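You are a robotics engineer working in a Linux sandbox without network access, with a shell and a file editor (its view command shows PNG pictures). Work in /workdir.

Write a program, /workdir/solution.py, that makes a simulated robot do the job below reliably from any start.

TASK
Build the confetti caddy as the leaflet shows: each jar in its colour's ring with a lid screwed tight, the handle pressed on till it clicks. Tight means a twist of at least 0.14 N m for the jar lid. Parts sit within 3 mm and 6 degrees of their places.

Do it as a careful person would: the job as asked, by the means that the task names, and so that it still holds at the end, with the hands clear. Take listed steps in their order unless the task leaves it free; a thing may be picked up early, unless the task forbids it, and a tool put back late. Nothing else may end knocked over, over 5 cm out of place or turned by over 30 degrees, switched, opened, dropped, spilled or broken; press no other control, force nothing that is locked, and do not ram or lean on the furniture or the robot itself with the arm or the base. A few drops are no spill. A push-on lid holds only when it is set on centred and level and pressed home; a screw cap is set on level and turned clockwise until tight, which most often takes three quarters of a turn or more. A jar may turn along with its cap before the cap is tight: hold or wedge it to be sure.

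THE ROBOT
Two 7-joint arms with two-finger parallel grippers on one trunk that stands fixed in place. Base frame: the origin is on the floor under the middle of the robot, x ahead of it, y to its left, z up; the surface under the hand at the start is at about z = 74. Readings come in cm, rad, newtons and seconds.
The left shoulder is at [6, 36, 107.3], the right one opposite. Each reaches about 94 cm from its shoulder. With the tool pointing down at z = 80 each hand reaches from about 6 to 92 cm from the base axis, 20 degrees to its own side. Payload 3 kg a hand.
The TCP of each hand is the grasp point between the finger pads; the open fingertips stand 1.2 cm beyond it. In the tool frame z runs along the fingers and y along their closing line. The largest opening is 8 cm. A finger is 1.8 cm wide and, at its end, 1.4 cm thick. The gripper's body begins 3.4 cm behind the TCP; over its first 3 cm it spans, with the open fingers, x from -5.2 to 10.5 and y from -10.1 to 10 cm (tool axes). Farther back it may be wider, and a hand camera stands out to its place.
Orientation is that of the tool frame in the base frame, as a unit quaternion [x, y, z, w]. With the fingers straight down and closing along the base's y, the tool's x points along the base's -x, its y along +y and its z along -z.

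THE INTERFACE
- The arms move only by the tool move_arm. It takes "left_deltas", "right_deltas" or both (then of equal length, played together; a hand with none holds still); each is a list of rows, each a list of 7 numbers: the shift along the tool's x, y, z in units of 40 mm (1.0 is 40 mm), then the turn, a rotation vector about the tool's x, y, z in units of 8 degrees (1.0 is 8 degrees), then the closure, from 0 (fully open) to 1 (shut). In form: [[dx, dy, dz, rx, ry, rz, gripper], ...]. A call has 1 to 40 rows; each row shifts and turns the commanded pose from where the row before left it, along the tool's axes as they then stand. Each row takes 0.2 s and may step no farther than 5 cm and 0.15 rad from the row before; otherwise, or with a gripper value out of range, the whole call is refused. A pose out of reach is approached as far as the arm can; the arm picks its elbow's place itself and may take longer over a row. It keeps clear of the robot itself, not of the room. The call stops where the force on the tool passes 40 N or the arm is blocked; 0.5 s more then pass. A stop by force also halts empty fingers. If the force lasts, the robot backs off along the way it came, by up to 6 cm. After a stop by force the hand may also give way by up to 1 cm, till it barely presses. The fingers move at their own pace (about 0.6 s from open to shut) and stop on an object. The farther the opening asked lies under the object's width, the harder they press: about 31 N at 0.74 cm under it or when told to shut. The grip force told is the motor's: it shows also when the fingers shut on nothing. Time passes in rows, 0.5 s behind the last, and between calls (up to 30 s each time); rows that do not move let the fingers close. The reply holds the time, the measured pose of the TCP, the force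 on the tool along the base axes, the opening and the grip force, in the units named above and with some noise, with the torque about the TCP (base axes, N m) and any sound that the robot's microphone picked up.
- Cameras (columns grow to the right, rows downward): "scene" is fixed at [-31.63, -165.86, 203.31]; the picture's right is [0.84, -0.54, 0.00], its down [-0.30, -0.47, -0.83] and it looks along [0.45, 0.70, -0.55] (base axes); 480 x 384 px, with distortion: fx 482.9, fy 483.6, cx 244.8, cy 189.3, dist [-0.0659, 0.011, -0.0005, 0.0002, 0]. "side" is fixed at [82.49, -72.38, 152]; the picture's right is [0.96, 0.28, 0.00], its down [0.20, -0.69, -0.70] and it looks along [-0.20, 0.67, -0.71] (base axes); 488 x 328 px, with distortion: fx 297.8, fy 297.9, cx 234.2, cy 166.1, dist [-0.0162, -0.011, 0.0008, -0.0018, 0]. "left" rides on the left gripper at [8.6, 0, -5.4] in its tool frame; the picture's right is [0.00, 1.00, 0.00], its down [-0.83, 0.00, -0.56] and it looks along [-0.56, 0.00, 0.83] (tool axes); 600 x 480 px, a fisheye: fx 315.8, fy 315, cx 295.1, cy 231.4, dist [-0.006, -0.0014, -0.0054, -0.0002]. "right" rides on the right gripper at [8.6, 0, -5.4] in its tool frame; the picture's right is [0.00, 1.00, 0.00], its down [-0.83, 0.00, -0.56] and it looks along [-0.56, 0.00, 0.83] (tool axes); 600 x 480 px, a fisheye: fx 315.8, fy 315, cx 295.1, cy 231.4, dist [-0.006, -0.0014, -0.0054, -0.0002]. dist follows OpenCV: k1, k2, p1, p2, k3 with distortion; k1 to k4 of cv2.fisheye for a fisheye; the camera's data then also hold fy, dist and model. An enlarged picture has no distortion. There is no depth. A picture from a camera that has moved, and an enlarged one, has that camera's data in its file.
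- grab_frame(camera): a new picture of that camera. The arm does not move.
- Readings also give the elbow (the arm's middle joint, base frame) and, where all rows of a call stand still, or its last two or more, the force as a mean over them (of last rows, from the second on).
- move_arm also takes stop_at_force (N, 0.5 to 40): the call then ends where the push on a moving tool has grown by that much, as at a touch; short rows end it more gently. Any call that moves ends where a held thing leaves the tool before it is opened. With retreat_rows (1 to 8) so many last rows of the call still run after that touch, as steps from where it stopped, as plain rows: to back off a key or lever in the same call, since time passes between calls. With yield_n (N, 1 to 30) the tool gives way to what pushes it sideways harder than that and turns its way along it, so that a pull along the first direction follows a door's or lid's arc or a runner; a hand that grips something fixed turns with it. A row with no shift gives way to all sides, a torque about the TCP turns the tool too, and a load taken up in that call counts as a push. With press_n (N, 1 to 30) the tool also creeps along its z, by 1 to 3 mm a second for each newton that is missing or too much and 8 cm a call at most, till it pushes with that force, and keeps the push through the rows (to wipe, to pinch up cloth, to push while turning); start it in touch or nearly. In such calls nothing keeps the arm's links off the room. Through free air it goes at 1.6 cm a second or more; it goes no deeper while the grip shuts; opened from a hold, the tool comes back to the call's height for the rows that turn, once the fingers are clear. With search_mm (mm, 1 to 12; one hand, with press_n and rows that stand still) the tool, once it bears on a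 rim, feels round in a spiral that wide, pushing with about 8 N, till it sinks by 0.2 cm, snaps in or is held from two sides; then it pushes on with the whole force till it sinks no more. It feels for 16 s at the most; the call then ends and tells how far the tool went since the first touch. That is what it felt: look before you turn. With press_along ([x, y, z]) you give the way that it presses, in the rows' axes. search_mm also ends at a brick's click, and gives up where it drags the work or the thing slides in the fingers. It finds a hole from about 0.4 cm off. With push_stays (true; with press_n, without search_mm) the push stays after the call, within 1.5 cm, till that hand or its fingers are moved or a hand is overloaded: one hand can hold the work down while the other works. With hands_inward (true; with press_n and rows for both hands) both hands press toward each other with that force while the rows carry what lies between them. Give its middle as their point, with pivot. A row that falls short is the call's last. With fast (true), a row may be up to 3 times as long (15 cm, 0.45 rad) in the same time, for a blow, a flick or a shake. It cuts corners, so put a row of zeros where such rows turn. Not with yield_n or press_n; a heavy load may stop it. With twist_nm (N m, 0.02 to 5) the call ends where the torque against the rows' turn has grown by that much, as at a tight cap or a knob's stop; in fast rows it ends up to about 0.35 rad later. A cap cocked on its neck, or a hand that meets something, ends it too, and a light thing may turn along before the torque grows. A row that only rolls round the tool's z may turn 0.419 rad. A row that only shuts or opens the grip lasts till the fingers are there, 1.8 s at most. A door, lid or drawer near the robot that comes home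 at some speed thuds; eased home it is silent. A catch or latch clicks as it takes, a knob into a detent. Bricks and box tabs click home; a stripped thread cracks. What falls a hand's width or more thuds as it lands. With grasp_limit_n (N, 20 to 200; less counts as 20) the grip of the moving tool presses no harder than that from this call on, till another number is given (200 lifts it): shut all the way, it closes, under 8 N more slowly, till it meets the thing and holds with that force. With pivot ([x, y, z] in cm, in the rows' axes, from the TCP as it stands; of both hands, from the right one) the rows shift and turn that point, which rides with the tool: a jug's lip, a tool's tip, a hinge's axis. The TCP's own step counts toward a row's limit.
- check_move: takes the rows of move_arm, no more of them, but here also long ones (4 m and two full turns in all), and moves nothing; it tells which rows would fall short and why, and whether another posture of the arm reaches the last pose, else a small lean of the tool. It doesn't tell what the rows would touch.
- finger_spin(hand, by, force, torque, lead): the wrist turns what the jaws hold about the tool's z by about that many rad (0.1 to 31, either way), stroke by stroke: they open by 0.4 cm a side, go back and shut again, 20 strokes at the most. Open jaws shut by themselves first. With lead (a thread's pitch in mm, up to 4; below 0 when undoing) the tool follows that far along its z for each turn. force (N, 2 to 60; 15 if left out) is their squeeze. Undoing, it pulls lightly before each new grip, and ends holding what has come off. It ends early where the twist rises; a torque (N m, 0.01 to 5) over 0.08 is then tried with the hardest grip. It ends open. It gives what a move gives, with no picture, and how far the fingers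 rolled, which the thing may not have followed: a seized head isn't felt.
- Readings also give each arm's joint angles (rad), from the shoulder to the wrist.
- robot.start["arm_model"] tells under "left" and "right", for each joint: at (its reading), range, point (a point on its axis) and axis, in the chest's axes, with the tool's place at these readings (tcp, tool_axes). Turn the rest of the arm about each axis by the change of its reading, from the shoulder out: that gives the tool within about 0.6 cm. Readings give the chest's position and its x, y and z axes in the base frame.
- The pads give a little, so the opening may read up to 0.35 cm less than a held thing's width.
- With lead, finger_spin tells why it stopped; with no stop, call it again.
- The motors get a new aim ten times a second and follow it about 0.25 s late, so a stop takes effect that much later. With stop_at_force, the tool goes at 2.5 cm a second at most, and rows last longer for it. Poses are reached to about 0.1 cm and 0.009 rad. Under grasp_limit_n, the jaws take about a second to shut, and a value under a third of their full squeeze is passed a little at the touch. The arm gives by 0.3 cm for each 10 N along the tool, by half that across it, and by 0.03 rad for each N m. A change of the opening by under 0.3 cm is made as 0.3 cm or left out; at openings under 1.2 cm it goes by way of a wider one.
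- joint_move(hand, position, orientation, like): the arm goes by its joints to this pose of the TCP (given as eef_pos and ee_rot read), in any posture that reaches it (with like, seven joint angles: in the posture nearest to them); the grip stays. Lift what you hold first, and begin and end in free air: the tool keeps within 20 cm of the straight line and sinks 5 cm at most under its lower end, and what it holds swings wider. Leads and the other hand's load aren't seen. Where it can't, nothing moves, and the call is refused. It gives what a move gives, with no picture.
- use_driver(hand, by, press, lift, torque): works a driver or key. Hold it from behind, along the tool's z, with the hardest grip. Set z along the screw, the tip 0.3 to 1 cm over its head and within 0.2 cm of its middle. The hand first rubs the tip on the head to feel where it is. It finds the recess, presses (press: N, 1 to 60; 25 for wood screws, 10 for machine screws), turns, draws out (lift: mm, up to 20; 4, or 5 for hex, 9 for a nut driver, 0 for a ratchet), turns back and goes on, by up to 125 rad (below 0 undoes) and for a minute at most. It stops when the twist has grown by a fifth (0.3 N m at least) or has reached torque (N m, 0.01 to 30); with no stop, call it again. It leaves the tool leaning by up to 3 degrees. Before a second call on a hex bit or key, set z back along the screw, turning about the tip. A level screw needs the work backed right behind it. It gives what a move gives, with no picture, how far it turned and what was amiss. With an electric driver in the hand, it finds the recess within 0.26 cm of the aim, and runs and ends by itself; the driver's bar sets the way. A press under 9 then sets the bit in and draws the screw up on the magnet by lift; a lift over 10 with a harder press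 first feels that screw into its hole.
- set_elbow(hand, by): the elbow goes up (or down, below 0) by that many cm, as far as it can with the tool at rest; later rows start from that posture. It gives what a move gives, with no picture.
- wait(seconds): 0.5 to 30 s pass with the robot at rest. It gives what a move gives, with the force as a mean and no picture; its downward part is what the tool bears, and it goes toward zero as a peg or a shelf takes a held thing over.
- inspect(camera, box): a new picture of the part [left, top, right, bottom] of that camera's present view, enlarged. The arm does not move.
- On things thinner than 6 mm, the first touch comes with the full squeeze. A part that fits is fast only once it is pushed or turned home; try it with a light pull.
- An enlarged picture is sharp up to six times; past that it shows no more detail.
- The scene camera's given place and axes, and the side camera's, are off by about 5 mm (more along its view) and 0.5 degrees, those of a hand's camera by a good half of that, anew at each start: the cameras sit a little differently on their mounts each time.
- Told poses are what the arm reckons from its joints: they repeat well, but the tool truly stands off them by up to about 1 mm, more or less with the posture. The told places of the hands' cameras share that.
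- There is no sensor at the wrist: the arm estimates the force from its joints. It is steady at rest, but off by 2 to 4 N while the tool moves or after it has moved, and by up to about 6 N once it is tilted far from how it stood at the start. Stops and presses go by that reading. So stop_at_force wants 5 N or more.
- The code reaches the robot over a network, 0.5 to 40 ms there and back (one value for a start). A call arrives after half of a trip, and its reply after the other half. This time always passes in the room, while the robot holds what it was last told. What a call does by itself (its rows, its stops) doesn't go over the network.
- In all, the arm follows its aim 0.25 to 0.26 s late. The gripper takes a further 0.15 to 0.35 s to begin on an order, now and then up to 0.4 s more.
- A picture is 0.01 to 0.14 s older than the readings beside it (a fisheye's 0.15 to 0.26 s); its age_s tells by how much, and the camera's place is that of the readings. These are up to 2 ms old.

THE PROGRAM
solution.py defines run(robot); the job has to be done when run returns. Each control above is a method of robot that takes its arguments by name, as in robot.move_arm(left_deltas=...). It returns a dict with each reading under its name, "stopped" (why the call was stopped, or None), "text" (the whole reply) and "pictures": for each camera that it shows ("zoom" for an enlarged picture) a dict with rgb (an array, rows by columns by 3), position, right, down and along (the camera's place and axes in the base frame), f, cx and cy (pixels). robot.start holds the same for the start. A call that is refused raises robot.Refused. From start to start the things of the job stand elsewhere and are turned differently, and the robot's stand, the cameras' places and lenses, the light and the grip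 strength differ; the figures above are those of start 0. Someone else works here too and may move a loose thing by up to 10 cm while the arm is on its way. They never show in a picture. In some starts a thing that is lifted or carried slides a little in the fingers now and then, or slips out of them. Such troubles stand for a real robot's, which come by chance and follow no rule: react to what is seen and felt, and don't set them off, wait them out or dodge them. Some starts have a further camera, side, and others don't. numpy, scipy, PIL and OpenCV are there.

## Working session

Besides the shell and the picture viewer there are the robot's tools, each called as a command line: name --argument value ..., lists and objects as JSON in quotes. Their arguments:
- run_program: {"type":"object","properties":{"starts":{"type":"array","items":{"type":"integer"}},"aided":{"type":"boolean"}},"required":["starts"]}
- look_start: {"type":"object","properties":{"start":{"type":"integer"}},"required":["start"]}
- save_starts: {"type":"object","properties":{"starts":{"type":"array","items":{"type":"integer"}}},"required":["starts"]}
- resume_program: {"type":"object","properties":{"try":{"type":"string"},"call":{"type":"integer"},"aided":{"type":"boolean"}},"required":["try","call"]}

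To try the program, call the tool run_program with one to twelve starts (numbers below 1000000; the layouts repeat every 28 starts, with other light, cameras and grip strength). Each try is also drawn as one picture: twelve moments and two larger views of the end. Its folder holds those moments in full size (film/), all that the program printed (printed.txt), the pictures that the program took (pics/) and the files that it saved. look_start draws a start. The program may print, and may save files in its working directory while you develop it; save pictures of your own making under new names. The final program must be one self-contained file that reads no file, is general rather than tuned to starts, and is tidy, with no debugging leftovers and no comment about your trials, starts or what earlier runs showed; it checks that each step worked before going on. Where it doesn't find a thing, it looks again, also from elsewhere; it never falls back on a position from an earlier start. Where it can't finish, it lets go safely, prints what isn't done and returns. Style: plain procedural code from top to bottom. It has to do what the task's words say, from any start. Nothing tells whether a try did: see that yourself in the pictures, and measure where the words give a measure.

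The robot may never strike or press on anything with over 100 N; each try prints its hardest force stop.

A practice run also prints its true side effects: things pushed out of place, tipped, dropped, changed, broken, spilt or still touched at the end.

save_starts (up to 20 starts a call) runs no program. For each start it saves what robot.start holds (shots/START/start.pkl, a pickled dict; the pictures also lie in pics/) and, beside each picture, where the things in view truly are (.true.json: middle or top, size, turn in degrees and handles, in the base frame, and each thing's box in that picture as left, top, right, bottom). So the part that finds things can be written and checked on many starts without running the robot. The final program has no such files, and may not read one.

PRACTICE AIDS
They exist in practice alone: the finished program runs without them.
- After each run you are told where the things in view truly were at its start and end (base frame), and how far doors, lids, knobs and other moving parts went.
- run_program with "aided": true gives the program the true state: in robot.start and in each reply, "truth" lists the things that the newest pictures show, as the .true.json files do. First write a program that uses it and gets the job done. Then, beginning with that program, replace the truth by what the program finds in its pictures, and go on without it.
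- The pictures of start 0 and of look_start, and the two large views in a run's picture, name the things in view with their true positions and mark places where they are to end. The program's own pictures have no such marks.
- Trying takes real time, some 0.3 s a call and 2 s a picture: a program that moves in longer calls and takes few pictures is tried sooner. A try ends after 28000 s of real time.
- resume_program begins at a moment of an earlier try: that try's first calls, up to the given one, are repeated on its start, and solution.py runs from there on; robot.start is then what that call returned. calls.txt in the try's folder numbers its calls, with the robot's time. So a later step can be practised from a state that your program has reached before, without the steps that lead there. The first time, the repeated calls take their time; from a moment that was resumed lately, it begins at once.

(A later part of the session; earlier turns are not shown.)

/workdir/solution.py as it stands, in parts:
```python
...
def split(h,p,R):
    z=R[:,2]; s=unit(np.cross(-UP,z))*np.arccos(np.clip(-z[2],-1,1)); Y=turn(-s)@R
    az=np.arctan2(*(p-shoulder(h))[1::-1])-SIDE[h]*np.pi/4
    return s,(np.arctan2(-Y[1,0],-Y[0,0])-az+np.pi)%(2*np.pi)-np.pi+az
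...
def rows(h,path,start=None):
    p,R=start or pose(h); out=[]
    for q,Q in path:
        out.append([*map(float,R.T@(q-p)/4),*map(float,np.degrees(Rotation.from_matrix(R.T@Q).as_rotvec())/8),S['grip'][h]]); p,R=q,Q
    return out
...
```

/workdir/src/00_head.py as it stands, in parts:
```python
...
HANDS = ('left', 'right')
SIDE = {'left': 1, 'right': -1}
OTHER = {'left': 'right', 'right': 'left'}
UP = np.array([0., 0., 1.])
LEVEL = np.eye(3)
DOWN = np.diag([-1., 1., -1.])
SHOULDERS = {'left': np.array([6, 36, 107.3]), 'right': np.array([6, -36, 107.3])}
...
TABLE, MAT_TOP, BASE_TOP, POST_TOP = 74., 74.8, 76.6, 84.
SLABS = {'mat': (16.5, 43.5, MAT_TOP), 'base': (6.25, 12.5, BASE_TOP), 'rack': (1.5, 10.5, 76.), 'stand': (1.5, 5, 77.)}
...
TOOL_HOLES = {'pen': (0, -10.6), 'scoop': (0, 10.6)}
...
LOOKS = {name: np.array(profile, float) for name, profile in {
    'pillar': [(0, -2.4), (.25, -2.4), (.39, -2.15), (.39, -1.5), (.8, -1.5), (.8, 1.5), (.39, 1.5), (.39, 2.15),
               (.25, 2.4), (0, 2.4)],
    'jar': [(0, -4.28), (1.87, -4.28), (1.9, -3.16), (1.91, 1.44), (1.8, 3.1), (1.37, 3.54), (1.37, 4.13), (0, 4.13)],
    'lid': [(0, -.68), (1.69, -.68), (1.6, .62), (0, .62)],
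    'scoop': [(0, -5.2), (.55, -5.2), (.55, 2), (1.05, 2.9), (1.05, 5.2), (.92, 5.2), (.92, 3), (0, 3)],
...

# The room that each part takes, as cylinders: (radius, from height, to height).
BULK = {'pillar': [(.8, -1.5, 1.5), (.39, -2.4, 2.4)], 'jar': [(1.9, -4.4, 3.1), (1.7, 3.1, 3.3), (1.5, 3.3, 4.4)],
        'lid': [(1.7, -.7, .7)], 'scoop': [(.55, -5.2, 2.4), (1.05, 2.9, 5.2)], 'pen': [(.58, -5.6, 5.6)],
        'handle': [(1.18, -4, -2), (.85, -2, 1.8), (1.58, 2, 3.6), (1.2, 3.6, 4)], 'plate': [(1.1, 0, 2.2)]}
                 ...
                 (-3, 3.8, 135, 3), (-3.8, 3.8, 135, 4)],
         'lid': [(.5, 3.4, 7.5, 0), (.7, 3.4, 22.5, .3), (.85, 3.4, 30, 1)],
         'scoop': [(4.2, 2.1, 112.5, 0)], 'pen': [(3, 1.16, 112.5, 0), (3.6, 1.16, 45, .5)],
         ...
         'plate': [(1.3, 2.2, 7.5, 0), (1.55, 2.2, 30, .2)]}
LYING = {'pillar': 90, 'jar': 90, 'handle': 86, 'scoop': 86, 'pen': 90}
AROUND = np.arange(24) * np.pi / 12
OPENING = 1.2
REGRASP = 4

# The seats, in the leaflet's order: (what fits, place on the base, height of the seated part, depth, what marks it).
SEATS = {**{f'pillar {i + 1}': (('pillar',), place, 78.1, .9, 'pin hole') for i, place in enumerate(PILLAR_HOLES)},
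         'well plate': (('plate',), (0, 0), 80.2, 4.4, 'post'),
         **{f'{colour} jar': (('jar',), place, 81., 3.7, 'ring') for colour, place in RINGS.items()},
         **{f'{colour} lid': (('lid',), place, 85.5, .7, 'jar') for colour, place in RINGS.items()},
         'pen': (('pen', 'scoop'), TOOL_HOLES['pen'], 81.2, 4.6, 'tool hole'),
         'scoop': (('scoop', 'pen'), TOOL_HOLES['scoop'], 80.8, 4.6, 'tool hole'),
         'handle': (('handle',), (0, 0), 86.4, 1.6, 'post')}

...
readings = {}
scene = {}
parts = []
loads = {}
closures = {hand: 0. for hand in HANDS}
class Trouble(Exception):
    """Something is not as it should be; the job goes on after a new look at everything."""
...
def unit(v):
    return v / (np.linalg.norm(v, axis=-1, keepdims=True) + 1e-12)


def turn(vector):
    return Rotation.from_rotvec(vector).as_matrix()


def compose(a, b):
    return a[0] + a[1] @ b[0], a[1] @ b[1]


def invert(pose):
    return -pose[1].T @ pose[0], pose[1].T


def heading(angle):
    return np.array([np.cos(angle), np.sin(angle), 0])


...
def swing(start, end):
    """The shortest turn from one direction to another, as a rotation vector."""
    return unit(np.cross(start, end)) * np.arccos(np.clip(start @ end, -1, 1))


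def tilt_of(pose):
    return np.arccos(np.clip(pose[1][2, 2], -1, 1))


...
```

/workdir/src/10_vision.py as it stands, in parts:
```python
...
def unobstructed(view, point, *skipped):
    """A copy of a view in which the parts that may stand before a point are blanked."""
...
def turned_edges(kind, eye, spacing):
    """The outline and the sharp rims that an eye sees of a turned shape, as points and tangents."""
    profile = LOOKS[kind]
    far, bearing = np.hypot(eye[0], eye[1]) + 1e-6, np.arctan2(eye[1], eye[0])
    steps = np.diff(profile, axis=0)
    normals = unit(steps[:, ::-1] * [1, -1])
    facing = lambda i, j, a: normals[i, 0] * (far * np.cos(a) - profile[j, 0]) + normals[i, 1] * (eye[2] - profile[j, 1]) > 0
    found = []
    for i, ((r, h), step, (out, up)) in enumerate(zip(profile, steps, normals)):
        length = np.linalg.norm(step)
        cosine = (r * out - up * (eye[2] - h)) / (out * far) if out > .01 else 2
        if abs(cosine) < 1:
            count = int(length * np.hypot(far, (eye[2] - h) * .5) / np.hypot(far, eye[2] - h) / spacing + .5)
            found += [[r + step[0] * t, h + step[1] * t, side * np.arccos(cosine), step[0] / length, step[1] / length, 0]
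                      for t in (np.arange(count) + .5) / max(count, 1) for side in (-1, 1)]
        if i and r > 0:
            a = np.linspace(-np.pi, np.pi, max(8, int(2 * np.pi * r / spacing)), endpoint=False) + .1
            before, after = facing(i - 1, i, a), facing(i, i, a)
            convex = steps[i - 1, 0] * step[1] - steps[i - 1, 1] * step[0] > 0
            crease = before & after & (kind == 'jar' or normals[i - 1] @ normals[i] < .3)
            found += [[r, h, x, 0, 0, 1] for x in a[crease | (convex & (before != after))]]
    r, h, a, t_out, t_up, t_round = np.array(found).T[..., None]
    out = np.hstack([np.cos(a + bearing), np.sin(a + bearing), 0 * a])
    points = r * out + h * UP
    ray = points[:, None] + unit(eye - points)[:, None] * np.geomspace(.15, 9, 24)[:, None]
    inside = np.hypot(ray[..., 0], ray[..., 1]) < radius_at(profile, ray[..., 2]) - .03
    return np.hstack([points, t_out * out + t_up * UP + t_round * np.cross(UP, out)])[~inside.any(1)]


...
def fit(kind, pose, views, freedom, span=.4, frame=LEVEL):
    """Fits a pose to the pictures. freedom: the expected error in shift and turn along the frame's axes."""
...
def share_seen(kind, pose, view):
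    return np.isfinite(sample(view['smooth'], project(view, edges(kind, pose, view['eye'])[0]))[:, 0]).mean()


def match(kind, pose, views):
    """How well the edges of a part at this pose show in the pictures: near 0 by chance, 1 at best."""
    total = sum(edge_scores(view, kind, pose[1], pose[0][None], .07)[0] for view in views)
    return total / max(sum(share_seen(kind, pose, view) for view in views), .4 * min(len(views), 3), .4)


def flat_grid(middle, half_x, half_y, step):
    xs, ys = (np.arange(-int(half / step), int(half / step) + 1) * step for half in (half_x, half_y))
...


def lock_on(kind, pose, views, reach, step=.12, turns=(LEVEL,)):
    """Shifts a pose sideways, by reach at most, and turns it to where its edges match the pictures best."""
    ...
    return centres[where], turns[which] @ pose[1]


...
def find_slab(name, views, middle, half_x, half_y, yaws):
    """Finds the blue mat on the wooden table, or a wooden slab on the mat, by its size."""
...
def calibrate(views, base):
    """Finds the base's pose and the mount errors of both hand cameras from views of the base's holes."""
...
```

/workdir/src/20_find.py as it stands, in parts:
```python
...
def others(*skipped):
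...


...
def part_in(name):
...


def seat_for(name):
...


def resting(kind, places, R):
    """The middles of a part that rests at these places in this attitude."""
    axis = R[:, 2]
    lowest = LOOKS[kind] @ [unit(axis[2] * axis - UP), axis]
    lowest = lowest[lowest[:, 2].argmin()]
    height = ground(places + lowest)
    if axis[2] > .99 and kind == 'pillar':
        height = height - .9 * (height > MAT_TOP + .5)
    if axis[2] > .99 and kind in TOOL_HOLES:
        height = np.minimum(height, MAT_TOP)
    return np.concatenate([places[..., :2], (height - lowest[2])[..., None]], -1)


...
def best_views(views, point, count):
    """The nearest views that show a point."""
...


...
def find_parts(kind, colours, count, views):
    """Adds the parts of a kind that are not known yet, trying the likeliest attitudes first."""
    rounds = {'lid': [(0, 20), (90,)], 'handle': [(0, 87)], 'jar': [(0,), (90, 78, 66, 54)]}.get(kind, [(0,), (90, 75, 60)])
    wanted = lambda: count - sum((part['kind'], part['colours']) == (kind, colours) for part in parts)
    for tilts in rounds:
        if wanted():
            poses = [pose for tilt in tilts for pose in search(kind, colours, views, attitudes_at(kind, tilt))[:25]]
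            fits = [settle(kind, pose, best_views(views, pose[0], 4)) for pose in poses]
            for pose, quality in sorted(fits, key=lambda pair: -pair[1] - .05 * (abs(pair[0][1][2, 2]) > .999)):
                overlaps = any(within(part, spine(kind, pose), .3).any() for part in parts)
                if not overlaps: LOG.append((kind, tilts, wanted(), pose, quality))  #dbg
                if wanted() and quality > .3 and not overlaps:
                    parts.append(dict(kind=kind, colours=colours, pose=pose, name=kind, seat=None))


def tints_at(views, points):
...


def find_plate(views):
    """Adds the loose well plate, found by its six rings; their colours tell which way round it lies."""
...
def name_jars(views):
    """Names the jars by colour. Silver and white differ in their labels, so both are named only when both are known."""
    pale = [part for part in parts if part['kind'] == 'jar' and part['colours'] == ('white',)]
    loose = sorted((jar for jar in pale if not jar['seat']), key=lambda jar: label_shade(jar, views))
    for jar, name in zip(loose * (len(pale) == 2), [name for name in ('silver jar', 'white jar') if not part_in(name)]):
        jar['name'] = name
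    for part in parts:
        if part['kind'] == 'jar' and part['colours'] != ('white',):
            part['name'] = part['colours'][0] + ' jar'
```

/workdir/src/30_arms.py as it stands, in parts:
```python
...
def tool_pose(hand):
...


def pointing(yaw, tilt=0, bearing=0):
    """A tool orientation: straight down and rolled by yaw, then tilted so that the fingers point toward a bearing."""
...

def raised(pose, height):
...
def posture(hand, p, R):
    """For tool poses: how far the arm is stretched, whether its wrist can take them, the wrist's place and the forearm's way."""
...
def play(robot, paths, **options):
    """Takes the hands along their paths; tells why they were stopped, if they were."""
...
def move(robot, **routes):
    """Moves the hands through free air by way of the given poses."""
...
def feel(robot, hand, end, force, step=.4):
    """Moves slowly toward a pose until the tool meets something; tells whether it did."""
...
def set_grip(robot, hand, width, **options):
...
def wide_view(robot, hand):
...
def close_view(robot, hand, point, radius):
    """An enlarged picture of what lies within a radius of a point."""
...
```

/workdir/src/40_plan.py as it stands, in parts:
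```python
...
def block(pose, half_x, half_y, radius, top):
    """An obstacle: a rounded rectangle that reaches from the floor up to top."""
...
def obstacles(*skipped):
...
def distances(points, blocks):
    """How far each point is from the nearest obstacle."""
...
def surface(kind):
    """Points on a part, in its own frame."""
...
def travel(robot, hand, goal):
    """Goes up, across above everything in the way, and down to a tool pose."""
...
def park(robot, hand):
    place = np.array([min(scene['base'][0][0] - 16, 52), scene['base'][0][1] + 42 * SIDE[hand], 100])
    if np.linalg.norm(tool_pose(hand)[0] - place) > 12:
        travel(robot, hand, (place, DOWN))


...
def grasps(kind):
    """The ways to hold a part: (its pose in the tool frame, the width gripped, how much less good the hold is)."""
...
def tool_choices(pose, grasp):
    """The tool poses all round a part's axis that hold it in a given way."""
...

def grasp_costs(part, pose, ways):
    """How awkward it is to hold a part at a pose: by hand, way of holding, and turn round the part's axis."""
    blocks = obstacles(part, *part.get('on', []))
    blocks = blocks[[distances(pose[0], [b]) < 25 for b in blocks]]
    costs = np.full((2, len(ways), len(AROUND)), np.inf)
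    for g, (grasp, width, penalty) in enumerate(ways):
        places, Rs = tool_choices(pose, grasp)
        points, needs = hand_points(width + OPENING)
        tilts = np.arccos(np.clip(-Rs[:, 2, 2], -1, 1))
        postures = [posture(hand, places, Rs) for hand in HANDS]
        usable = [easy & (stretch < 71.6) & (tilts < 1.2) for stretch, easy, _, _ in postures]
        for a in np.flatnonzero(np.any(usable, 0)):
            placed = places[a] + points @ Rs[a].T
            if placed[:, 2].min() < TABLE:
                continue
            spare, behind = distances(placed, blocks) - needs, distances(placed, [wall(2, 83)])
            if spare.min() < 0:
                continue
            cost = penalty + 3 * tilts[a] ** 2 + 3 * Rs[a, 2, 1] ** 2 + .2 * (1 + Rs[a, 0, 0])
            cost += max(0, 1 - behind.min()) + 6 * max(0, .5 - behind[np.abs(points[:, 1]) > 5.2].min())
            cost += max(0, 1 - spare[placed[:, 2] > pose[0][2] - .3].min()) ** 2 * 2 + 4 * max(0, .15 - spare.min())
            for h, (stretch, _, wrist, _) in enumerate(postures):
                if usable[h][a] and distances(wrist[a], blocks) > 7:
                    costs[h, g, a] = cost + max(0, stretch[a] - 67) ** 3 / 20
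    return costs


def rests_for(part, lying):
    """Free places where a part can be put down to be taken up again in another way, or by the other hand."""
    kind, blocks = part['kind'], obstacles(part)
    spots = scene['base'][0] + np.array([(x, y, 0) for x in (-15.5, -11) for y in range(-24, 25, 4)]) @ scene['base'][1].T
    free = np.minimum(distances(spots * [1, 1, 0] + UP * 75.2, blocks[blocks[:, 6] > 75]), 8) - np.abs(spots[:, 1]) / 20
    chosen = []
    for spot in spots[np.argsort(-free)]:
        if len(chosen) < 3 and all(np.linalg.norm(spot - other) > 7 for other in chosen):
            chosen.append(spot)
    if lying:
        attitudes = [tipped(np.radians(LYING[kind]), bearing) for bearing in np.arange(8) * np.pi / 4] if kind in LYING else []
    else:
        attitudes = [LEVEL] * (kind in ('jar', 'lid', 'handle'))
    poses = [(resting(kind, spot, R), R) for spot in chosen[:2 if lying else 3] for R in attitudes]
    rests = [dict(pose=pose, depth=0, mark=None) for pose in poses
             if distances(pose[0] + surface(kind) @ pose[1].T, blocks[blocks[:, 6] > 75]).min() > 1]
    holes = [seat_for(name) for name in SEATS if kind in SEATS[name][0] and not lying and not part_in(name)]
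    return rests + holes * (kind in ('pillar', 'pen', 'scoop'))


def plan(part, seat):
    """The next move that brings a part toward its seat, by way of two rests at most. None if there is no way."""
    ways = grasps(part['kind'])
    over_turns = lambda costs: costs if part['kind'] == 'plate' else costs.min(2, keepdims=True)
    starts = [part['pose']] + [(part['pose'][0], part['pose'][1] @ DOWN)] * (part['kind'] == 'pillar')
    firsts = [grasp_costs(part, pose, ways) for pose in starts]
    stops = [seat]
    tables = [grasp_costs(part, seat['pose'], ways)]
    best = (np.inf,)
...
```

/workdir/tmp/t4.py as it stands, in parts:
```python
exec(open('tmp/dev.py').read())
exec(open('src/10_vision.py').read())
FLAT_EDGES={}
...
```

```bash
cd /workdir && python - <<'EOF'
s=open('src/00_head.py').read()
s=s.replace("""    'lid': [(0, -.68)""","""    'closed jar': [(0, -4.28), (1.87, -4.28), (1.9, -3.16), (1.91, 1.44), (1.8, 3.1), (1.69, 3.5), (1.6, 4.8), (0, 4.8)],
    'lid': [(0, -.68)""")
old=s[s.index("STOCK = "):s.index("# The room that each")]
s=s.replace(old,"""LENGTHS = {'pillar': 4.8, 'jar': 8.8, 'closed jar': 9.2, 'lid': 1.4, 'scoop': 10.4, 'pen': 11.2, 'handle': 8.2}

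""")
s=s.replace("""        'lid': [(1.7, -.7, .7)],""","""        'closed jar': [(1.9, -4.4, 3.1), (1.7, 3.1, 4.85)],
        'lid': [(1.7, -.7, .7)],""")
old=s[s.index("GRIPS = "):s.index("         'lid': [(.5, 3.4")]
s=s.replace(old,"""BODY_GRIPS = [(1.5, 3.8, 135, 2), (-1, 3.8, 135, 2), (-3, 3.8, 135, 3), (-3.8, 3.8, 135, 4)]
GRIPS = {'pillar': [(.85, 1.6, 30, 0), (.4, 1.6, 135, .3)],
         'jar': [(4.35, 3, 7.5, 0), (4.5, 3, 22.5, .1), (4.7, 3, 52.5, .3), *BODY_GRIPS],
         'closed jar': [(4.65, 3.4, 7.5, 0), (4.85, 3.4, 22.5, .3), (5, 3.4, 52.5, 1), *BODY_GRIPS],
""")
s=s.replace("'jar': 90, 'handle'","'jar': 90, 'closed jar': 90, 'handle'")
s=s.replace("REGRASP = 4\n","REGRASP = 4\nLID_ON_JAR = 4.15\n")
s=s.replace("""parts = []
""","""stock = [('scoop', ('orange',)), ('pen', ('purple',)), ('jar', ('pink',)), ('jar', ('blue',)), ('jar', ('green',)),
         ('jar', ('gold', 'wood')), *[('jar', ('white',))] * 2, *[('lid', ('white',))] * 6, ('handle', ('wood',)),
         *[('pillar', ('wood',))] * 4]
parts = []
""")
s=s.replace("""'scoop': (('scoop', 'pen'), TOOL_HOLES['scoop'], 80.8, 4.6, 'tool hole'),
""","")
s=s.replace("""         'pen': (('pen', 'scoop'), TOOL_HOLES['pen'], 81.2, 4.6, 'tool hole'),
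         ""","""         'scoop': (('scoop',), TOOL_HOLES['scoop'], 80.8, 4.6, 'tool hole'),
         'pen': (('pen',), TOOL_HOLES['pen'], 81.2, 4.6, 'tool hole'),
""")
import re
s=re.sub(r"\(\('(\w+)',\), (place|\(0, 0\)|TOOL)",r"('\1', \2",s)
open('src/00_head.py','w').write(s)

s=open('src/10_vision.py').read()
s=s.replace("(kind == 'jar' or normals","('jar' in kind or normals")
open('src/10_vision.py','w').write(s)

s=open('src/20_find.py').read()
s=s.replace("""    lowest = LOOKS[kind] @ [unit(axis[2] * axis - UP), axis]
""","""    rims = np.array([(radius, height) for radius, *ends in BULK[kind] for height in ends])
    lowest = rims @ [unit(axis[2] * axis - UP), axis]
""")
s=s.replace("""'jar': [(0,), (90, 78, 66, 54)]}.get(kind, [(0,), (90, 75, 60)])""","""'jar': [(0,), (90, 78, 66, 54)]}.get(kind, [(0,), (90, 75, 60)])""")
s=s.replace("part['kind'] == 'jar' and","'jar' in part['kind'] and")
open('src/20_find.py','w').write(s)

s=open('src/40_plan.py').read()
s=s.replace("""    place = np.array([min(scene['base'][0][0] - 16, 52), scene['base'][0][1] + 42 * SIDE[hand], 100])
    if np.linalg.norm(tool_pose(hand)[0] - place) > 12:""","""    place = np.array([max(scene['base'][0][0] - 28, 38), scene['base'][0][1] + 44 * SIDE[hand], 98])
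    if np.linalg.norm(tool_pose(hand)[0] - place) > 6:""")
s=s.replace("""def grasp_costs(part, pose, ways):""","""def grasp_costs(part, pose, ways, more_blocks=()):""")
s=s.replace("""    blocks = obstacles(part, *part.get('on', []))
""","""    blocks = np.vstack([obstacles(part), *more_blocks])
""")
s=s.replace("""attitudes = [LEVEL] * (kind in ('jar', 'lid', 'handle'))""","""attitudes = [LEVEL] * (kind in ('jar', 'closed jar', 'lid', 'handle'))""")
s=s.replace("""    holes = [seat_for(name) for name in SEATS if kind in SEATS[name][0] and not lying and not part_in(name)]
    return rests + holes * (kind in ('pillar', 'pen', 'scoop'))
""","""    holes = [seat_for(name) for name in SEATS if kind == SEATS[name][0] == 'pillar' and not lying and not part_in(name)]
    return rests + holes
""")
old=s[s.index("def plan(part, seat):"):]
new='''def plan(part, goals):
    """The next move that brings a part toward one of its goals, by way of two rests at most. None if there is no way."""
    ways = grasps(part['kind'])
    over_turns = lambda costs: costs if part['kind'] == 'plate' else costs.min(2, keepdims=True)
    starts = [part['pose']] + [(part['pose'][0], part['pose'][1] @ DOWN)] * (part['kind'] == 'pillar')
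    firsts = [grasp_costs(part, pose, ways) for pose in starts]
    stops, tables, best = [], [], (np.inf,)
    for stage in range(3 if goals and np.isfinite(firsts).any() else 0):
        more = rests_for(part, lying=stage == 2) if stage else goals
        stops, tables = stops + more, tables + [grasp_costs(part, stop['pose'], ways) for stop in more]
        links = np.array([[(over_turns(a) + over_turns(b)).min() + REGRASP for b in tables] for a in tables])
        direct = links[:, :len(goals)].min(1)
        onward = np.minimum(direct, (links + direct).min(1))
        onward[:len(goals)] = 0
        for start, first in zip(starts, firsts):
            for stop, table, rest in zip(stops, tables, onward):
                total = over_turns(first) + over_turns(table) + rest
                if total.min() < best[0]:
                    best = total.min(), np.unravel_index(total.argmin(), total.shape), start, first, stop, table
        if best[0] < REGRASP * (1 + 2 * stage):
            break
    if np.isinf(best[0]):
        return None
    cost, (h, g, a), start, first, stop, table = best
    grasp, width, _ = ways[g]
    turns = [a, a] if part['kind'] == 'plate' else [first[h, g].argmin(), table[h, g].argmin()]
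    take, give = (tool_choices(pose, grasp)[1][i] for pose, i in zip((start, stop['pose']), turns))
    return dict(cost=cost, hand=HANDS[h], grasp=(grasp[0], take.T @ start[1]), width=width, start=start, stop=stop,
                take=take, give=give, arc=tool_choices(stop['pose'], grasp)[1][free_arc(table[h, g])])


def free_arc(costs):
    """The longest clockwise run of turns round a part's axis that are all nearly as good as the best one."""
    free, count = costs < costs.min() + 3, len(costs)
    runs = [list(itertools.takewhile(lambda i: free[i], np.arange(first, first - count, -1) % count)) for first in range(count)]
    return max(runs, key=len)
'''
s=s.replace(old,new)
open('src/40_plan.py','w').write(s)
EOF
cat > src/50_survey.py <<'EOF'


# ---------------------------------------------------------------- looking round

def sweep(robot, middle, rows, sides, height):
    """Takes pictures with both hands at each distance ahead (rows) and to the side."""
    views = []
    for i, side in enumerate(sides):
        for x in rows[::(-1) ** i]:
            move(robot, **{hand: [(np.array([x, middle + SIDE[hand] * side, height]), DOWN)] for hand in HANDS})
            views += [wide_view(robot, hand) for hand in HANDS]
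    return views


def find_base(views, mat):
    yaws = np.arctan2(mat[1][1, 0], mat[1][0, 0]) + np.radians(np.arange(-30, 31, 3))
    base, _ = find_slab('base', views, mat[0], 17, 44, yaws)
    base = lock_on('base', base, best_views(views, base[0], 4), 2, .25, turn(np.arange(-.3, .31, .02)[:, None] * UP))
    return fit('base', base, best_views(views, base[0], 4), [.4, .4, .05, 0, 0, .02])


def find_work(robot, shift):
    """Finds the mat and the base, and measures the cameras' mounts by looking at the base from several sides."""
    views = sweep(robot, shift, [44, 56], [17], 105)
    mat, _ = find_slab('mat', views, np.array([65, 0]), 45, 75, np.radians(np.arange(-12, 13, 2)))
    base = find_base(views, mat)
    if match('base', base, views) < .3:
        raise Trouble('the base is not in sight')
    scene.update(mat=mat, base=base)
    for hand in HANDS:
        park(robot, OTHER[hand])
        for yaw, tilt, back, height in (-90, 10, 2, 99), (-20, 25, 16, 95), (50, 0, 4, 99):
            yaw, tilt, bearing = np.radians([yaw * SIDE[hand], tilt, -25 * SIDE[hand]])
            p, R = base[0] * [1, 1, 0] + height * UP - back * heading(yaw), pointing(yaw, tilt, bearing)
            while posture(hand, p, R)[0] > 70:
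                p = p + unit(SHOULDERS[hand] - p) * [1, 1, 0]
            move(robot, **{hand: [(p, R)]})
            views += [close_view(robot, hand, base[0], 14), wide_view(robot, hand)]
    base, count = calibrate(views, calibrate(views, base)[0])
    if count < 3:
        raise Trouble("the base's holes do not show")
    scene['base'] = base
    scene['wood'] = {hand: tints_at([view for view in views if view['hand'] == hand],
                                    base[0] + flat_grid(0, 5, 11, 1).reshape(-1, 3) @ base[1].T) for hand in HANDS}


def shift_base(base):
    """Notes a new pose of the base; the seated parts go with it."""
    scene['base'] = base
    for part in parts:
        if part['seat']:
            part['pose'] = seat_for(part['seat'])['pose']


def survey(robot, shift):
    """Looks over the whole work surface and finds all loose parts anew."""
    for hand in HANDS:
        park(robot, hand)
        set_grip(robot, hand, 8)
    x, y, _ = scene['base'][0]
    views = sweep(robot, y + shift, [max(x - 28, 38), x - 16 + shift / 2, x - 4], [40, 17], 97)
    parts[:] = [part for part in parts if part['seat']]
    plate = part_in('well plate')
    if plate:
        near = [unobstructed(view, plate['pose'][0], plate) for view in best_views(views, plate['pose'][0], 4)]
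        pose = fit('plate', lock_on('plate', plate['pose'], near, 2), near, [.2, .2, .02, 0, 0, .02], .3)
        base = raised(pose, BASE_TOP - pose[0][2])
    else:
        base = find_base(views, scene['mat'])
    if np.linalg.norm(base[0] - scene['base'][0]) > .25:
        shift_base(base)
    mat = lock_on('mat', scene['mat'], views, 2, .25, turn(np.arange(-.06, .061, .01)[:, None] * UP))
    scene['mat'] = mat = fit('mat', mat, views, [1, 1, 0, 0, 0, .01])
    yaws = np.arctan2(mat[1][1, 0], mat[1][0, 0]) + np.radians(np.arange(-6, 7, 3))
    scene['rack'], _ = find_slab('rack', views, mat[0], 14, 41, yaws)
    if not plate:
        find_plate(views)
    for kind, colours in dict.fromkeys(stock):
        find_parts(kind, colours, stock.count((kind, colours)), views)
    name_jars(views)
    tools = [part['pose'][0] for part in parts if part['kind'] in TOOL_HOLES and not part['seat'] and tilt_of(part['pose']) < .2]
    if len(tools) == 2 and np.linalg.norm(tools[0] - tools[1]) < 7:
        yaw = np.arctan2(*(tools[0] - tools[1])[1::-1]) + np.pi / 2
        scene['stand'] = np.append(np.mean(tools, 0)[:2], SLABS['stand'][2]), turn(UP * yaw)
    note('survey', scene=scene, parts=parts, mounts=mounts)  #dbg
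EOF
cat > src/60_handle.py <<'EOF'


# ---------------------------------------------------------------- picking and placing

def aim(part, pose, near):
    """The tool pose, in an orientation near the given one, at which a gripped part has a given pose."""
    p, R = part['grasp']
    tool = pose[1] @ R.T if part['kind'] == 'plate' else turn(swing(near @ R[:, 2], pose[1][:, 2])) @ near
    return pose[0] - tool @ p, tool


def drawn_back(tool, distance):
    """A tool pose moved away from what lies between the fingers, as nearly upward as these allow."""
    p, R = tool
    return p + distance * unit(UP - R[2, 1] * R[:, 1]), R


def refit(part, views):
    """Measures a resting part's pose anew; tells how well it matches the pictures."""
    kind, (p, R) = part['kind'], part['pose']
    views = [unobstructed(view, p, part) for view in views]
    if kind == 'plate':
        pose = fit(kind, lock_on(kind, (p, R), views, .6), views, [.2, .2, .05, .005, .005, .02], .3)
    else:
        pose = fit(kind, lock_on(kind, (p, R), views, .5, .1), views, [.15, .15, .06, .06, .06, .06], .25)
        if tilt_of(pose) < .08 and tilt_of((p, R)) < .2:
            pose = fit(kind, (np.append(pose[0][:2], p[2]), turn(swing(R[:, 2], UP)) @ R), views, [.2, .2, .04, 0, 0, 0], .2)
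    part['pose'] = pose
    quality = match(kind, pose, views)
    note('refit', kind=kind, before=(p, R), pose=pose, quality=quality, seen=share_seen(kind, pose, views[-1]))  #dbg
    return quality


def check_neighbours(part, view):
    """Makes sure that the loose parts round a part, as far as they show, still are where they were."""
    for other in others(part):
        kind, pose = other['kind'], other['pose']
        if not other['seat'] and np.linalg.norm(pose[0] - part['pose'][0]) < 16:
            clear = unobstructed(view, pose[0], other)
            if share_seen(kind, pose, clear) > .6:
                quality = match(kind, lock_on(kind, pose, [clear], .4, .1), [clear])
                note('neighbour', kind=kind, pose=pose, quality=quality)  #dbg
                if quality < .12:
                    raise Trouble(f'a {kind} beside the {part["name"]} has moved')


def check_hold(robot, hand):
    """Measures how the carried part sits in the fingers; gives the picture that this took."""
    part, tool = loads[hand], tool_pose(hand)
    kind, pose = part['kind'], compose(tool, part['grasp'])
    if readings[hand + '_gripper_width'] < part['width'] - .6:
        raise Trouble(f'the {part["name"]} has left the fingers')
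    view = close_view(robot, hand, pose[0] - UP * 2, 14 if kind == 'plate' else 7)
    if kind == 'plate':
        found = fit(kind, pose, [view], [.1, .1, .15, .03, .03, .05], .5, pose[1])
    else:
        found = fit(kind, pose, [view], [.08, .05, .08, .01, .03, .01], .25, tool[1])
    quality = match(kind, found, [view])
    note('hold', kind=kind, before=pose, pose=found, quality=quality, seen=share_seen(kind, found, view), tool=tool)  #dbg
    if quality < .2:
        raise Trouble(f'the {part["name"]} does not sit in the fingers as it should')
    part['pose'], part['grasp'] = found, compose(invert(tool), found)
    return view


def grip(robot, hand, part):
    """Shuts the fingers on a part, which centres it between them."""
    if abs(set_grip(robot, hand, 0) - part['width'] + .1) > .35:
        set_grip(robot, hand, part['width'] + OPENING)
        raise Trouble(f'the fingers missed the {part["name"]}')
    p, R = compose(invert(tool_pose(hand)), part['pose'])
    part['grasp'] = p * [1, 0, 1], turn(swing(R[:, 2], unit(R[:, 2] * [1, 0, 1]))) @ R
    loads[hand] = part


def reach_for(robot, part, way):
    """Brings the open fingers round a part, looking at it on the way down, and shuts them."""
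    hand = way['hand']
    part.update(pose=way['start'], grasp=way['grasp'], width=way['width'])
    goal = lambda: aim(part, part['pose'], way['take'])
    park(robot, OTHER[hand])
    set_grip(robot, hand, way['width'] + OPENING)
    top = (part['pose'][0] + surface(part['kind']) @ part['pose'][1].T)[:, 2].max()
    gap = max(top - goal()[0][2], 0) + 1.8
    travel(robot, hand, drawn_back(goal(), gap + 4))
    wide = wide_view(robot, hand)
    check_neighbours(part, wide)
    views = [wide]
    for lower in (True, False):
        views.append(close_view(robot, hand, part['pose'][0], 14 if part['kind'] == 'plate' else 6))
        if refit(part, views[-2:]) < .25 or match(part['kind'], part['pose'], views[-1:]) < .15:
            raise Trouble(f'the {part["name"]} is not where it was')
        move(robot, **{hand: [drawn_back(goal(), gap)]})
    if feel(robot, hand, goal(), 7):
        raise Trouble(f'the fingers met something beside the {part["name"]}')
    grip(robot, hand, part)
    part['origin'] = dict(pose=part['pose'], depth=5, mark=None, name=part['seat']), tool_pose(hand)[1]


def lift(robot, hand):
    """Draws the gripped part straight up out of its place."""
    part = loads[hand]
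    part['seat'] = None
    end = raised(tool_pose(hand), 6)
    if feel(robot, hand, end, 20, .5):
        raise Trouble(f'the {part["name"]} did not come along')
    check_hold(robot, hand)


def find_mark(stop, view):
    """The pose of a seat, corrected by where its hole, ring, jar or post shows in a picture."""
    (p, R), mark = stop['pose'], stop['mark']
    if mark in (None, 'post'):
        return p, R
    skipped = [part for part in parts if part['seat'] == 'well plate' or (mark == 'jar' and part['seat'] == stop['name'][:-3] + 'jar')]
    pose = np.append(p[:2], {'pin hole': BASE_TOP, 'jar': 81.}.get(mark, 80.2)), R
    view = unobstructed(view, pose[0], *skipped)
    found = fit(mark, lock_on(mark, pose, [view], .4, .08), [view], [.1, .1, .02, 0, 0, 0], .15)
    quality = match(mark, found, [view])
    note('mark', kind=mark, before=pose, pose=found, quality=quality, seen=share_seen(mark, found, view))  #dbg
    return (np.append(found[0][:2], p[2]), R) if quality > .3 else (p, R)


def set_down(robot, hand, stop, near):
    """Brings the carried part to a seat or a rest and lowers it until it bears there."""
    part = loads[hand]
    travel(robot, hand, raised(aim(part, stop['pose'], near), stop['depth'] + 2.5))
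    pose = find_mark(stop, check_hold(robot, hand))
    goal = aim(part, pose, near)
    move(robot, **{hand: [raised(goal, stop['depth'] + 2), raised(goal, stop['depth'] + .6)]})
    left = lambda: tool_pose(hand)[0][2] - goal[0][2]
    feel(robot, hand, raised(goal, -.6), 7, .2)
    note('touch', name=stop.get('name'), left=left(), goal=goal)  #dbg
    for _ in range(2):
        if stop['mark'] and stop['mark'] != 'jar' and left() > .5:
            play(robot, {hand: [tool_pose(hand)] * 10}, search_mm=4, press_n=12, press_along=(-tool_pose(hand)[1][2]).tolist())
            feel(robot, hand, raised(tool_pose(hand), -left() - .6), 7, .2)
            note('search', name=stop.get('name'), left=left(), goal=goal)  #dbg
    part['pose'] = compose(tool_pose(hand), part['grasp'])
    if stop['mark'] and abs(left()) > 1.5:
        raise Trouble(f'the {part["name"]} did not go home')


def let_go(robot, hand, seat):
    """Opens the fingers, draws them off and checks that the part has stayed."""
    part = loads.pop(hand)
    set_grip(robot, hand, part['width'] + OPENING)
    part['seat'] = seat
    move(robot, **{hand: [drawn_back(tool_pose(hand), 6)]})
    if refit(part, [close_view(robot, hand, part['pose'][0], 14 if part['kind'] == 'plate' else 6)]) < .2:
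        part['seat'] = None
        raise Trouble(f'the {part["name"]} did not stay where it was put')
    if seat:
        note('seated', name=seat, pose=part['pose'], seat=seat_for(seat)['pose'])  #dbg
        part['pose'] = seat_for(seat)['pose']


def bring(robot, part, goals):
    """Brings a part to one of its goals, by way of rests where that needs another grip. The hand still holds it there."""
    for _ in range(5):
        way = plan(part, goals)
        if way is None:
            raise Trouble(f'no way to bring the {part["name"]} to its place')
        note('way', name=part['name'], way=way)  #dbg
        reach_for(robot, part, way)
        lift(robot, way['hand'])
        set_down(robot, way['hand'], way['stop'], way['arc'][0] if way['stop']['mark'] == 'jar' else way['give'])
        if any(way['stop'] is goal for goal in goals):
            return way
        let_go(robot, way['hand'], None)
    raise Trouble(f'the {part["name"]} does not get nearer to its place')
EOF
cat > src/70_job.py <<'EOF'


# ---------------------------------------------------------------- lids

def screw_in_place(robot, hand, jar, arc, angle):
    """Turns a lid clockwise on its jar, stroke by stroke, under a light push."""
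    while angle > 0:
        p, R = start = tool_pose(hand)
        stroke = min(angle, (len(arc) - 1) * AROUND[1])
        axis = compose(start, jar['grasp'])[0]
        turned = lambda a, pose: (axis + turn(UP * a) @ (pose[0] - axis), turn(UP * a) @ pose[1])
        steps = np.linspace(0, stroke, int(stroke / .14) + 2)[1:]
        if play(robot, {hand: [turned(-a, start) for a in steps]}, press_n=6, press_along=(-R[2]).tolist()):
            raise Trouble(f'the lid of the {jar["name"]} does not turn')
        angle -= stroke
        note('stroke', stroke=stroke, drop=p[2] - tool_pose(hand)[0][2])  #dbg
        if angle > 0:
            set_grip(robot, hand, jar['width'] + OPENING)
            back = min(stroke, angle)
            end = turned(-stroke, raised(start, -.055 * stroke))
            play(robot, {hand: [turned(a, end) for a in np.linspace(0, back, int(back / .14) + 2)] + [turned(back, end)]})
            set_grip(robot, hand, 0)


def tighten(robot, hand, jar):
    """Holds a lifted jar by its body with the other hand and turns its lid until the twist is high enough."""
    helper, spot = OTHER[hand], (scene['base'][0] * [1, 1, 0] + [-14, 0, 95], LEVEL)
    travel(robot, hand, aim(jar, spot, DOWN))
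    check_hold(robot, hand)
    bearing = -1.2 * SIDE[helper]
    R = pointing(bearing, 1.4, bearing)
    hold = lambda back: (jar['pose'][0] - 2.2 * jar['pose'][1][:, 2] - (back + .25) * R[:, 2], R)
    set_grip(robot, helper, 7)
    travel(robot, helper, hold(8))
    view = close_view(robot, helper, jar['pose'][0], 7)
    pose = fit(jar['kind'], jar['pose'], [view], [.1, .1, .1, .01, .01, 0], .3)
    note('helper', kind=jar['kind'], before=jar['pose'], pose=pose, quality=match(jar['kind'], pose, [view]))  #dbg
    move(robot, **{helper: [hold(3)]})
    feel(robot, helper, hold(0), 8)
    if abs(set_grip(robot, helper, 0) - 3.7) > .35:
        raise Trouble(f'the {helper} hand missed the {jar["name"]}')
    carry = tool_pose(hand)
    set_grip(robot, hand, jar['width'] + OPENING)
    p, R = jar['pose']
    move(robot, **{hand: [(p + 4.95 * R[:, 2], turn(swing(UP, R[:, 2])) @ DOWN)]})
    readings.update(robot.finger_spin(hand=hand, by=9, force=20, torque=.22, lead=3.5))
    note('spin', text=readings['text'])  #dbg
    set_grip(robot, hand, jar['width'] + OPENING)
    move(robot, **{hand: [raised(carry, -.1)]})
    grip(robot, hand, jar)
    set_grip(robot, helper, 7)
    move(robot, **{helper: [hold(8)]})
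    park(robot, helper)
    jar['tight'] = True


def close_jar(robot, colour):
    """Starts a lid on a seated jar, takes the jar out to tighten the lid, and puts it back into its ring."""
    jar, ring = part_in(f'{colour} jar'), seat_for(f'{colour} jar')
    if jar['kind'] == 'jar':
        lid = choose('lid', seat_for(f'{colour} lid'))
        way = bring(robot, lid, [seat_for(f'{colour} lid')])
        parts[:] = others(lid)
        stock.remove(('lid', lid['colours']))
        stock[stock.index(('jar', jar['colours']))] = 'closed jar', jar['colours']
        jar.update(kind='closed jar', width=lid['width'], grasp=compose(lid['grasp'], (-UP * LID_ON_JAR, LEVEL)),
                   origin=(ring, way['give']))
        loads[way['hand']] = jar
    else:
        way = plan(jar, [ring])
        reach_for(robot, jar, dict(way, take=way['arc'][0]))
    hand = way['hand']
    screw_in_place(robot, hand, jar, way['arc'], 4.4)
    lift(robot, hand)
    tighten(robot, hand, jar)
    set_down(robot, hand, ring, way['give'])
    let_go(robot, hand, ring['name'])


# ---------------------------------------------------------------- the job

def choose(name, seat):
    """The loose part that is to go to a seat: an upright one before others, a near one before a far one."""
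    loose = [part for part in parts if part['name'] == name and not part['seat']]
    if not loose:
        raise Trouble(f'no {name} in sight')
    return min(loose, key=lambda part: (tilt_of(part['pose']) > .1, np.linalg.norm(part['pose'][0] - seat['pose'][0])))


def clear_round_base(robot):
    """Moves aside the lids and the handle where the built caddy would keep the hands from them."""
    caddy = [block(scene['base'], 6.25, 12.5, .2, 80.2), block(scene['base'], 3.4, 6.2, 2.2, 86), block(scene['base'], 0, 10.6, 1, 87)]
    for part in parts:
        if part['kind'] in ('lid', 'handle') and not part['seat'] and distances(part['pose'][0], caddy) < 12:
            ways = grasps(part['kind'])
            cost = lambda pose: grasp_costs(part, pose, ways, caddy).min()
            if cost(part['pose']) > 8:
                rests = [rest for lying in (False, True) for rest in rests_for(part, lying) if cost(rest['pose']) < 3]
                let_go(robot, bring(robot, part, rests)['hand'], None)


def press_handle(robot, hand):
    feel(robot, hand, raised(tool_pose(hand), -2.5), 30, .15)
    note('press', text=readings['text'])  #dbg


def is_done(name):
    if SEATS[name][0] == 'lid':
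        return (part_in(name[:-3] + 'jar') or {}).get('tight', False)
    return part_in(name) is not None


def build(robot):
    for name, (kind, *_) in SEATS.items():
        if is_done(name):
            continue
        if kind == 'lid':
            close_jar(robot, name.split()[0])
        else:
            seat = seat_for(name)
            hand = bring(robot, choose(name if kind == 'jar' else kind, seat), [seat])['hand']
            if kind == 'handle':
                press_handle(robot, hand)
            let_go(robot, hand, name)
        note('done', name=name)  #dbg


def run(robot):
    readings.update(robot.start)
    find_work(robot, 0)
    for attempt in range(4):
        try:
            survey(robot, 0)
            clear_round_base(robot)
            build(robot)
            break
        except Trouble as trouble:
            print(trouble)
            note('trouble', text=str(trouble))  #dbg
            if loads:
                return
            for hand in HANDS:
                move(robot, **{hand: [raised(tool_pose(hand), max(0, 92 - tool_pose(hand)[0][2]))]})
    for hand in HANDS:
        park(robot, hand)
EOF
cat > src/90_debug.py <<'EOF'


import pickle, time, traceback, copy
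LOG, NOTES, COUNT = [], [], dict(calls=0, pictures=0)


def note(tag, **data):
    NOTES.append(copy.deepcopy(dict(data, tag=tag, time=readings.get('time'), call=COUNT['calls'], picture=COUNT['pictures'], truth=COUNT.get('truth'))))
    if tag in ('done', 'trouble', 'survey'):
        pickle.dump(NOTES, open('notes.pkl', 'wb'))
    if tag in ('done', 'survey'):
        pickle.dump(dict(scene=scene, parts=parts, mounts=mounts, stock=stock, closures=closures), open('state%d.pkl' % COUNT['calls'], 'wb'))


def log_move(paths, options):
    NOTES.append(dict(tag='move', call=COUNT['calls'], time=readings['time'], options=options, stopped=readings['stopped'], text=readings['text'],
                      ends={h: p[-1] for h, p in paths.items()}, tools={h: tool_pose(h) for h in paths}))


class Watched:
    def __init__(self, robot):
        self.robot, self.start, self.Refused = robot, robot.start, robot.Refused

    def __getattr__(self, name):
        def call(**arguments):
            COUNT['calls'] += 1
            reply = getattr(self.robot, name)(**arguments)
            if reply.get('pictures'):
                COUNT['pictures'] += 1
                COUNT['truth'] = [(t['name'], t.get('centre')) for t in reply.get('truth', [])]
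            return reply
        return call


plain_run = run


def run(robot):
    began = time.time()
    try:
        plain_run(Watched(robot))
    except Exception:
        print(traceback.format_exc()[-900:])
    pickle.dump(NOTES, open('notes.pkl', 'wb'))
    print('left:', [name for name in SEATS if not is_done(name)][:2], 'sim %.0f real %.0f calls %d' % (readings['time'], time.time() - began, COUNT['calls']))
EOF
cat > mk.sh <<'EOF'
#!/bin/bash
# mk.sh: practice build; mk.sh final: build without the logging
if [ "$1" = final ]; then cat src/[0-7]*.py | grep -v '#dbg$' > solution.py; else cat src/*.py > solution.py; fi
python -m py_compile solution.py && wc -l solution.py
EOF
chmod +x mk.sh; ./mk.sh; sed -n '/^SEATS/,/^mounts/p' src/00_head.py
python - <<'EOF'
exec(open('/workdir/solution.py').read())
np.set_printoptions(precision=2,suppress=True)
for x in (45,55,65):
  for y in (-9,10):
    for h in HANDS:
        b=-1.2*SIDE[h]; R=pointing(b,1.4,b); print(x,y,h,[ (float(np.round(q[0],1)),bool(q[1])) for q in (posture(h,np.array([x,y,93])-k*R[:,2],R) for k in (0,8))],end=' | ')
    print()
EOF
```

```text
1340 solution.py
SEATS = {**{f'pillar {i + 1}': ('pillar', place, 78.1, .9, 'pin hole') for i, place in enumerate(PILLAR_HOLES)},
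         'well plate': ('plate', (0, 0), 80.2, 4.4, 'post'),
         **{f'{colour} jar': ('jar', place, 81., 3.7, 'ring') for colour, place in RINGS.items()},
         **{f'{colour} lid': ('lid', place, 85.5, .7, 'jar') for colour, place in RINGS.items()},
         'scoop': ('scoop', TOOL_HOLES['scoop'], 80.8, 4.6, 'tool hole'),
         'pen': ('pen', TOOL_HOLES['pen'], 81.2, 4.6, 'tool hole'),
         'handle': ('handle', (0, 0), 86.4, 1.6, 'post')}

mounts = {hand: np.zeros(6) for hand in HANDS}
45 -9 left [(41.3, False), (34.3, True)] | 45 -9 right [(31.6, True), (26.8, True)] | 
45 10 left [(31.3, True), (26.7, True)] | 45 10 right [(42.0, False), (34.9, True)] | 
55 -9 left [(48.5, True), (42.0, True)] | 55 -9 right [(40.4, True), (36.2, True)] | 
55 10 left [(40.2, True), (36.1, True)] | 55 10 right [(49.1, True), (42.6, True)] | 
65 -9 left [(56.0, True), (50.1, True)] | 65 -9 right [(49.3, True), (45.3, True)] | 
65 10 left [(49.1, True), (45.2, True)] | 65 10 right [(56.5, True), (50.6, True)] | 
```

```bash
cd /workdir && python - <<'EOF'
s=open('src/70_job.py').read()
s=s.replace("""    helper, spot = OTHER[hand], (scene['base'][0] * [1, 1, 0] + [-14, 0, 95], LEVEL)
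""","""    helper, (x, y, _) = OTHER[hand], scene['base'][0]
    spot = np.array([max(x - 14, 50), y / 2, 95]), LEVEL
""")
open('src/70_job.py','w').write(s)
EOF
./mk.sh
```

```text
1341 solution.py
```

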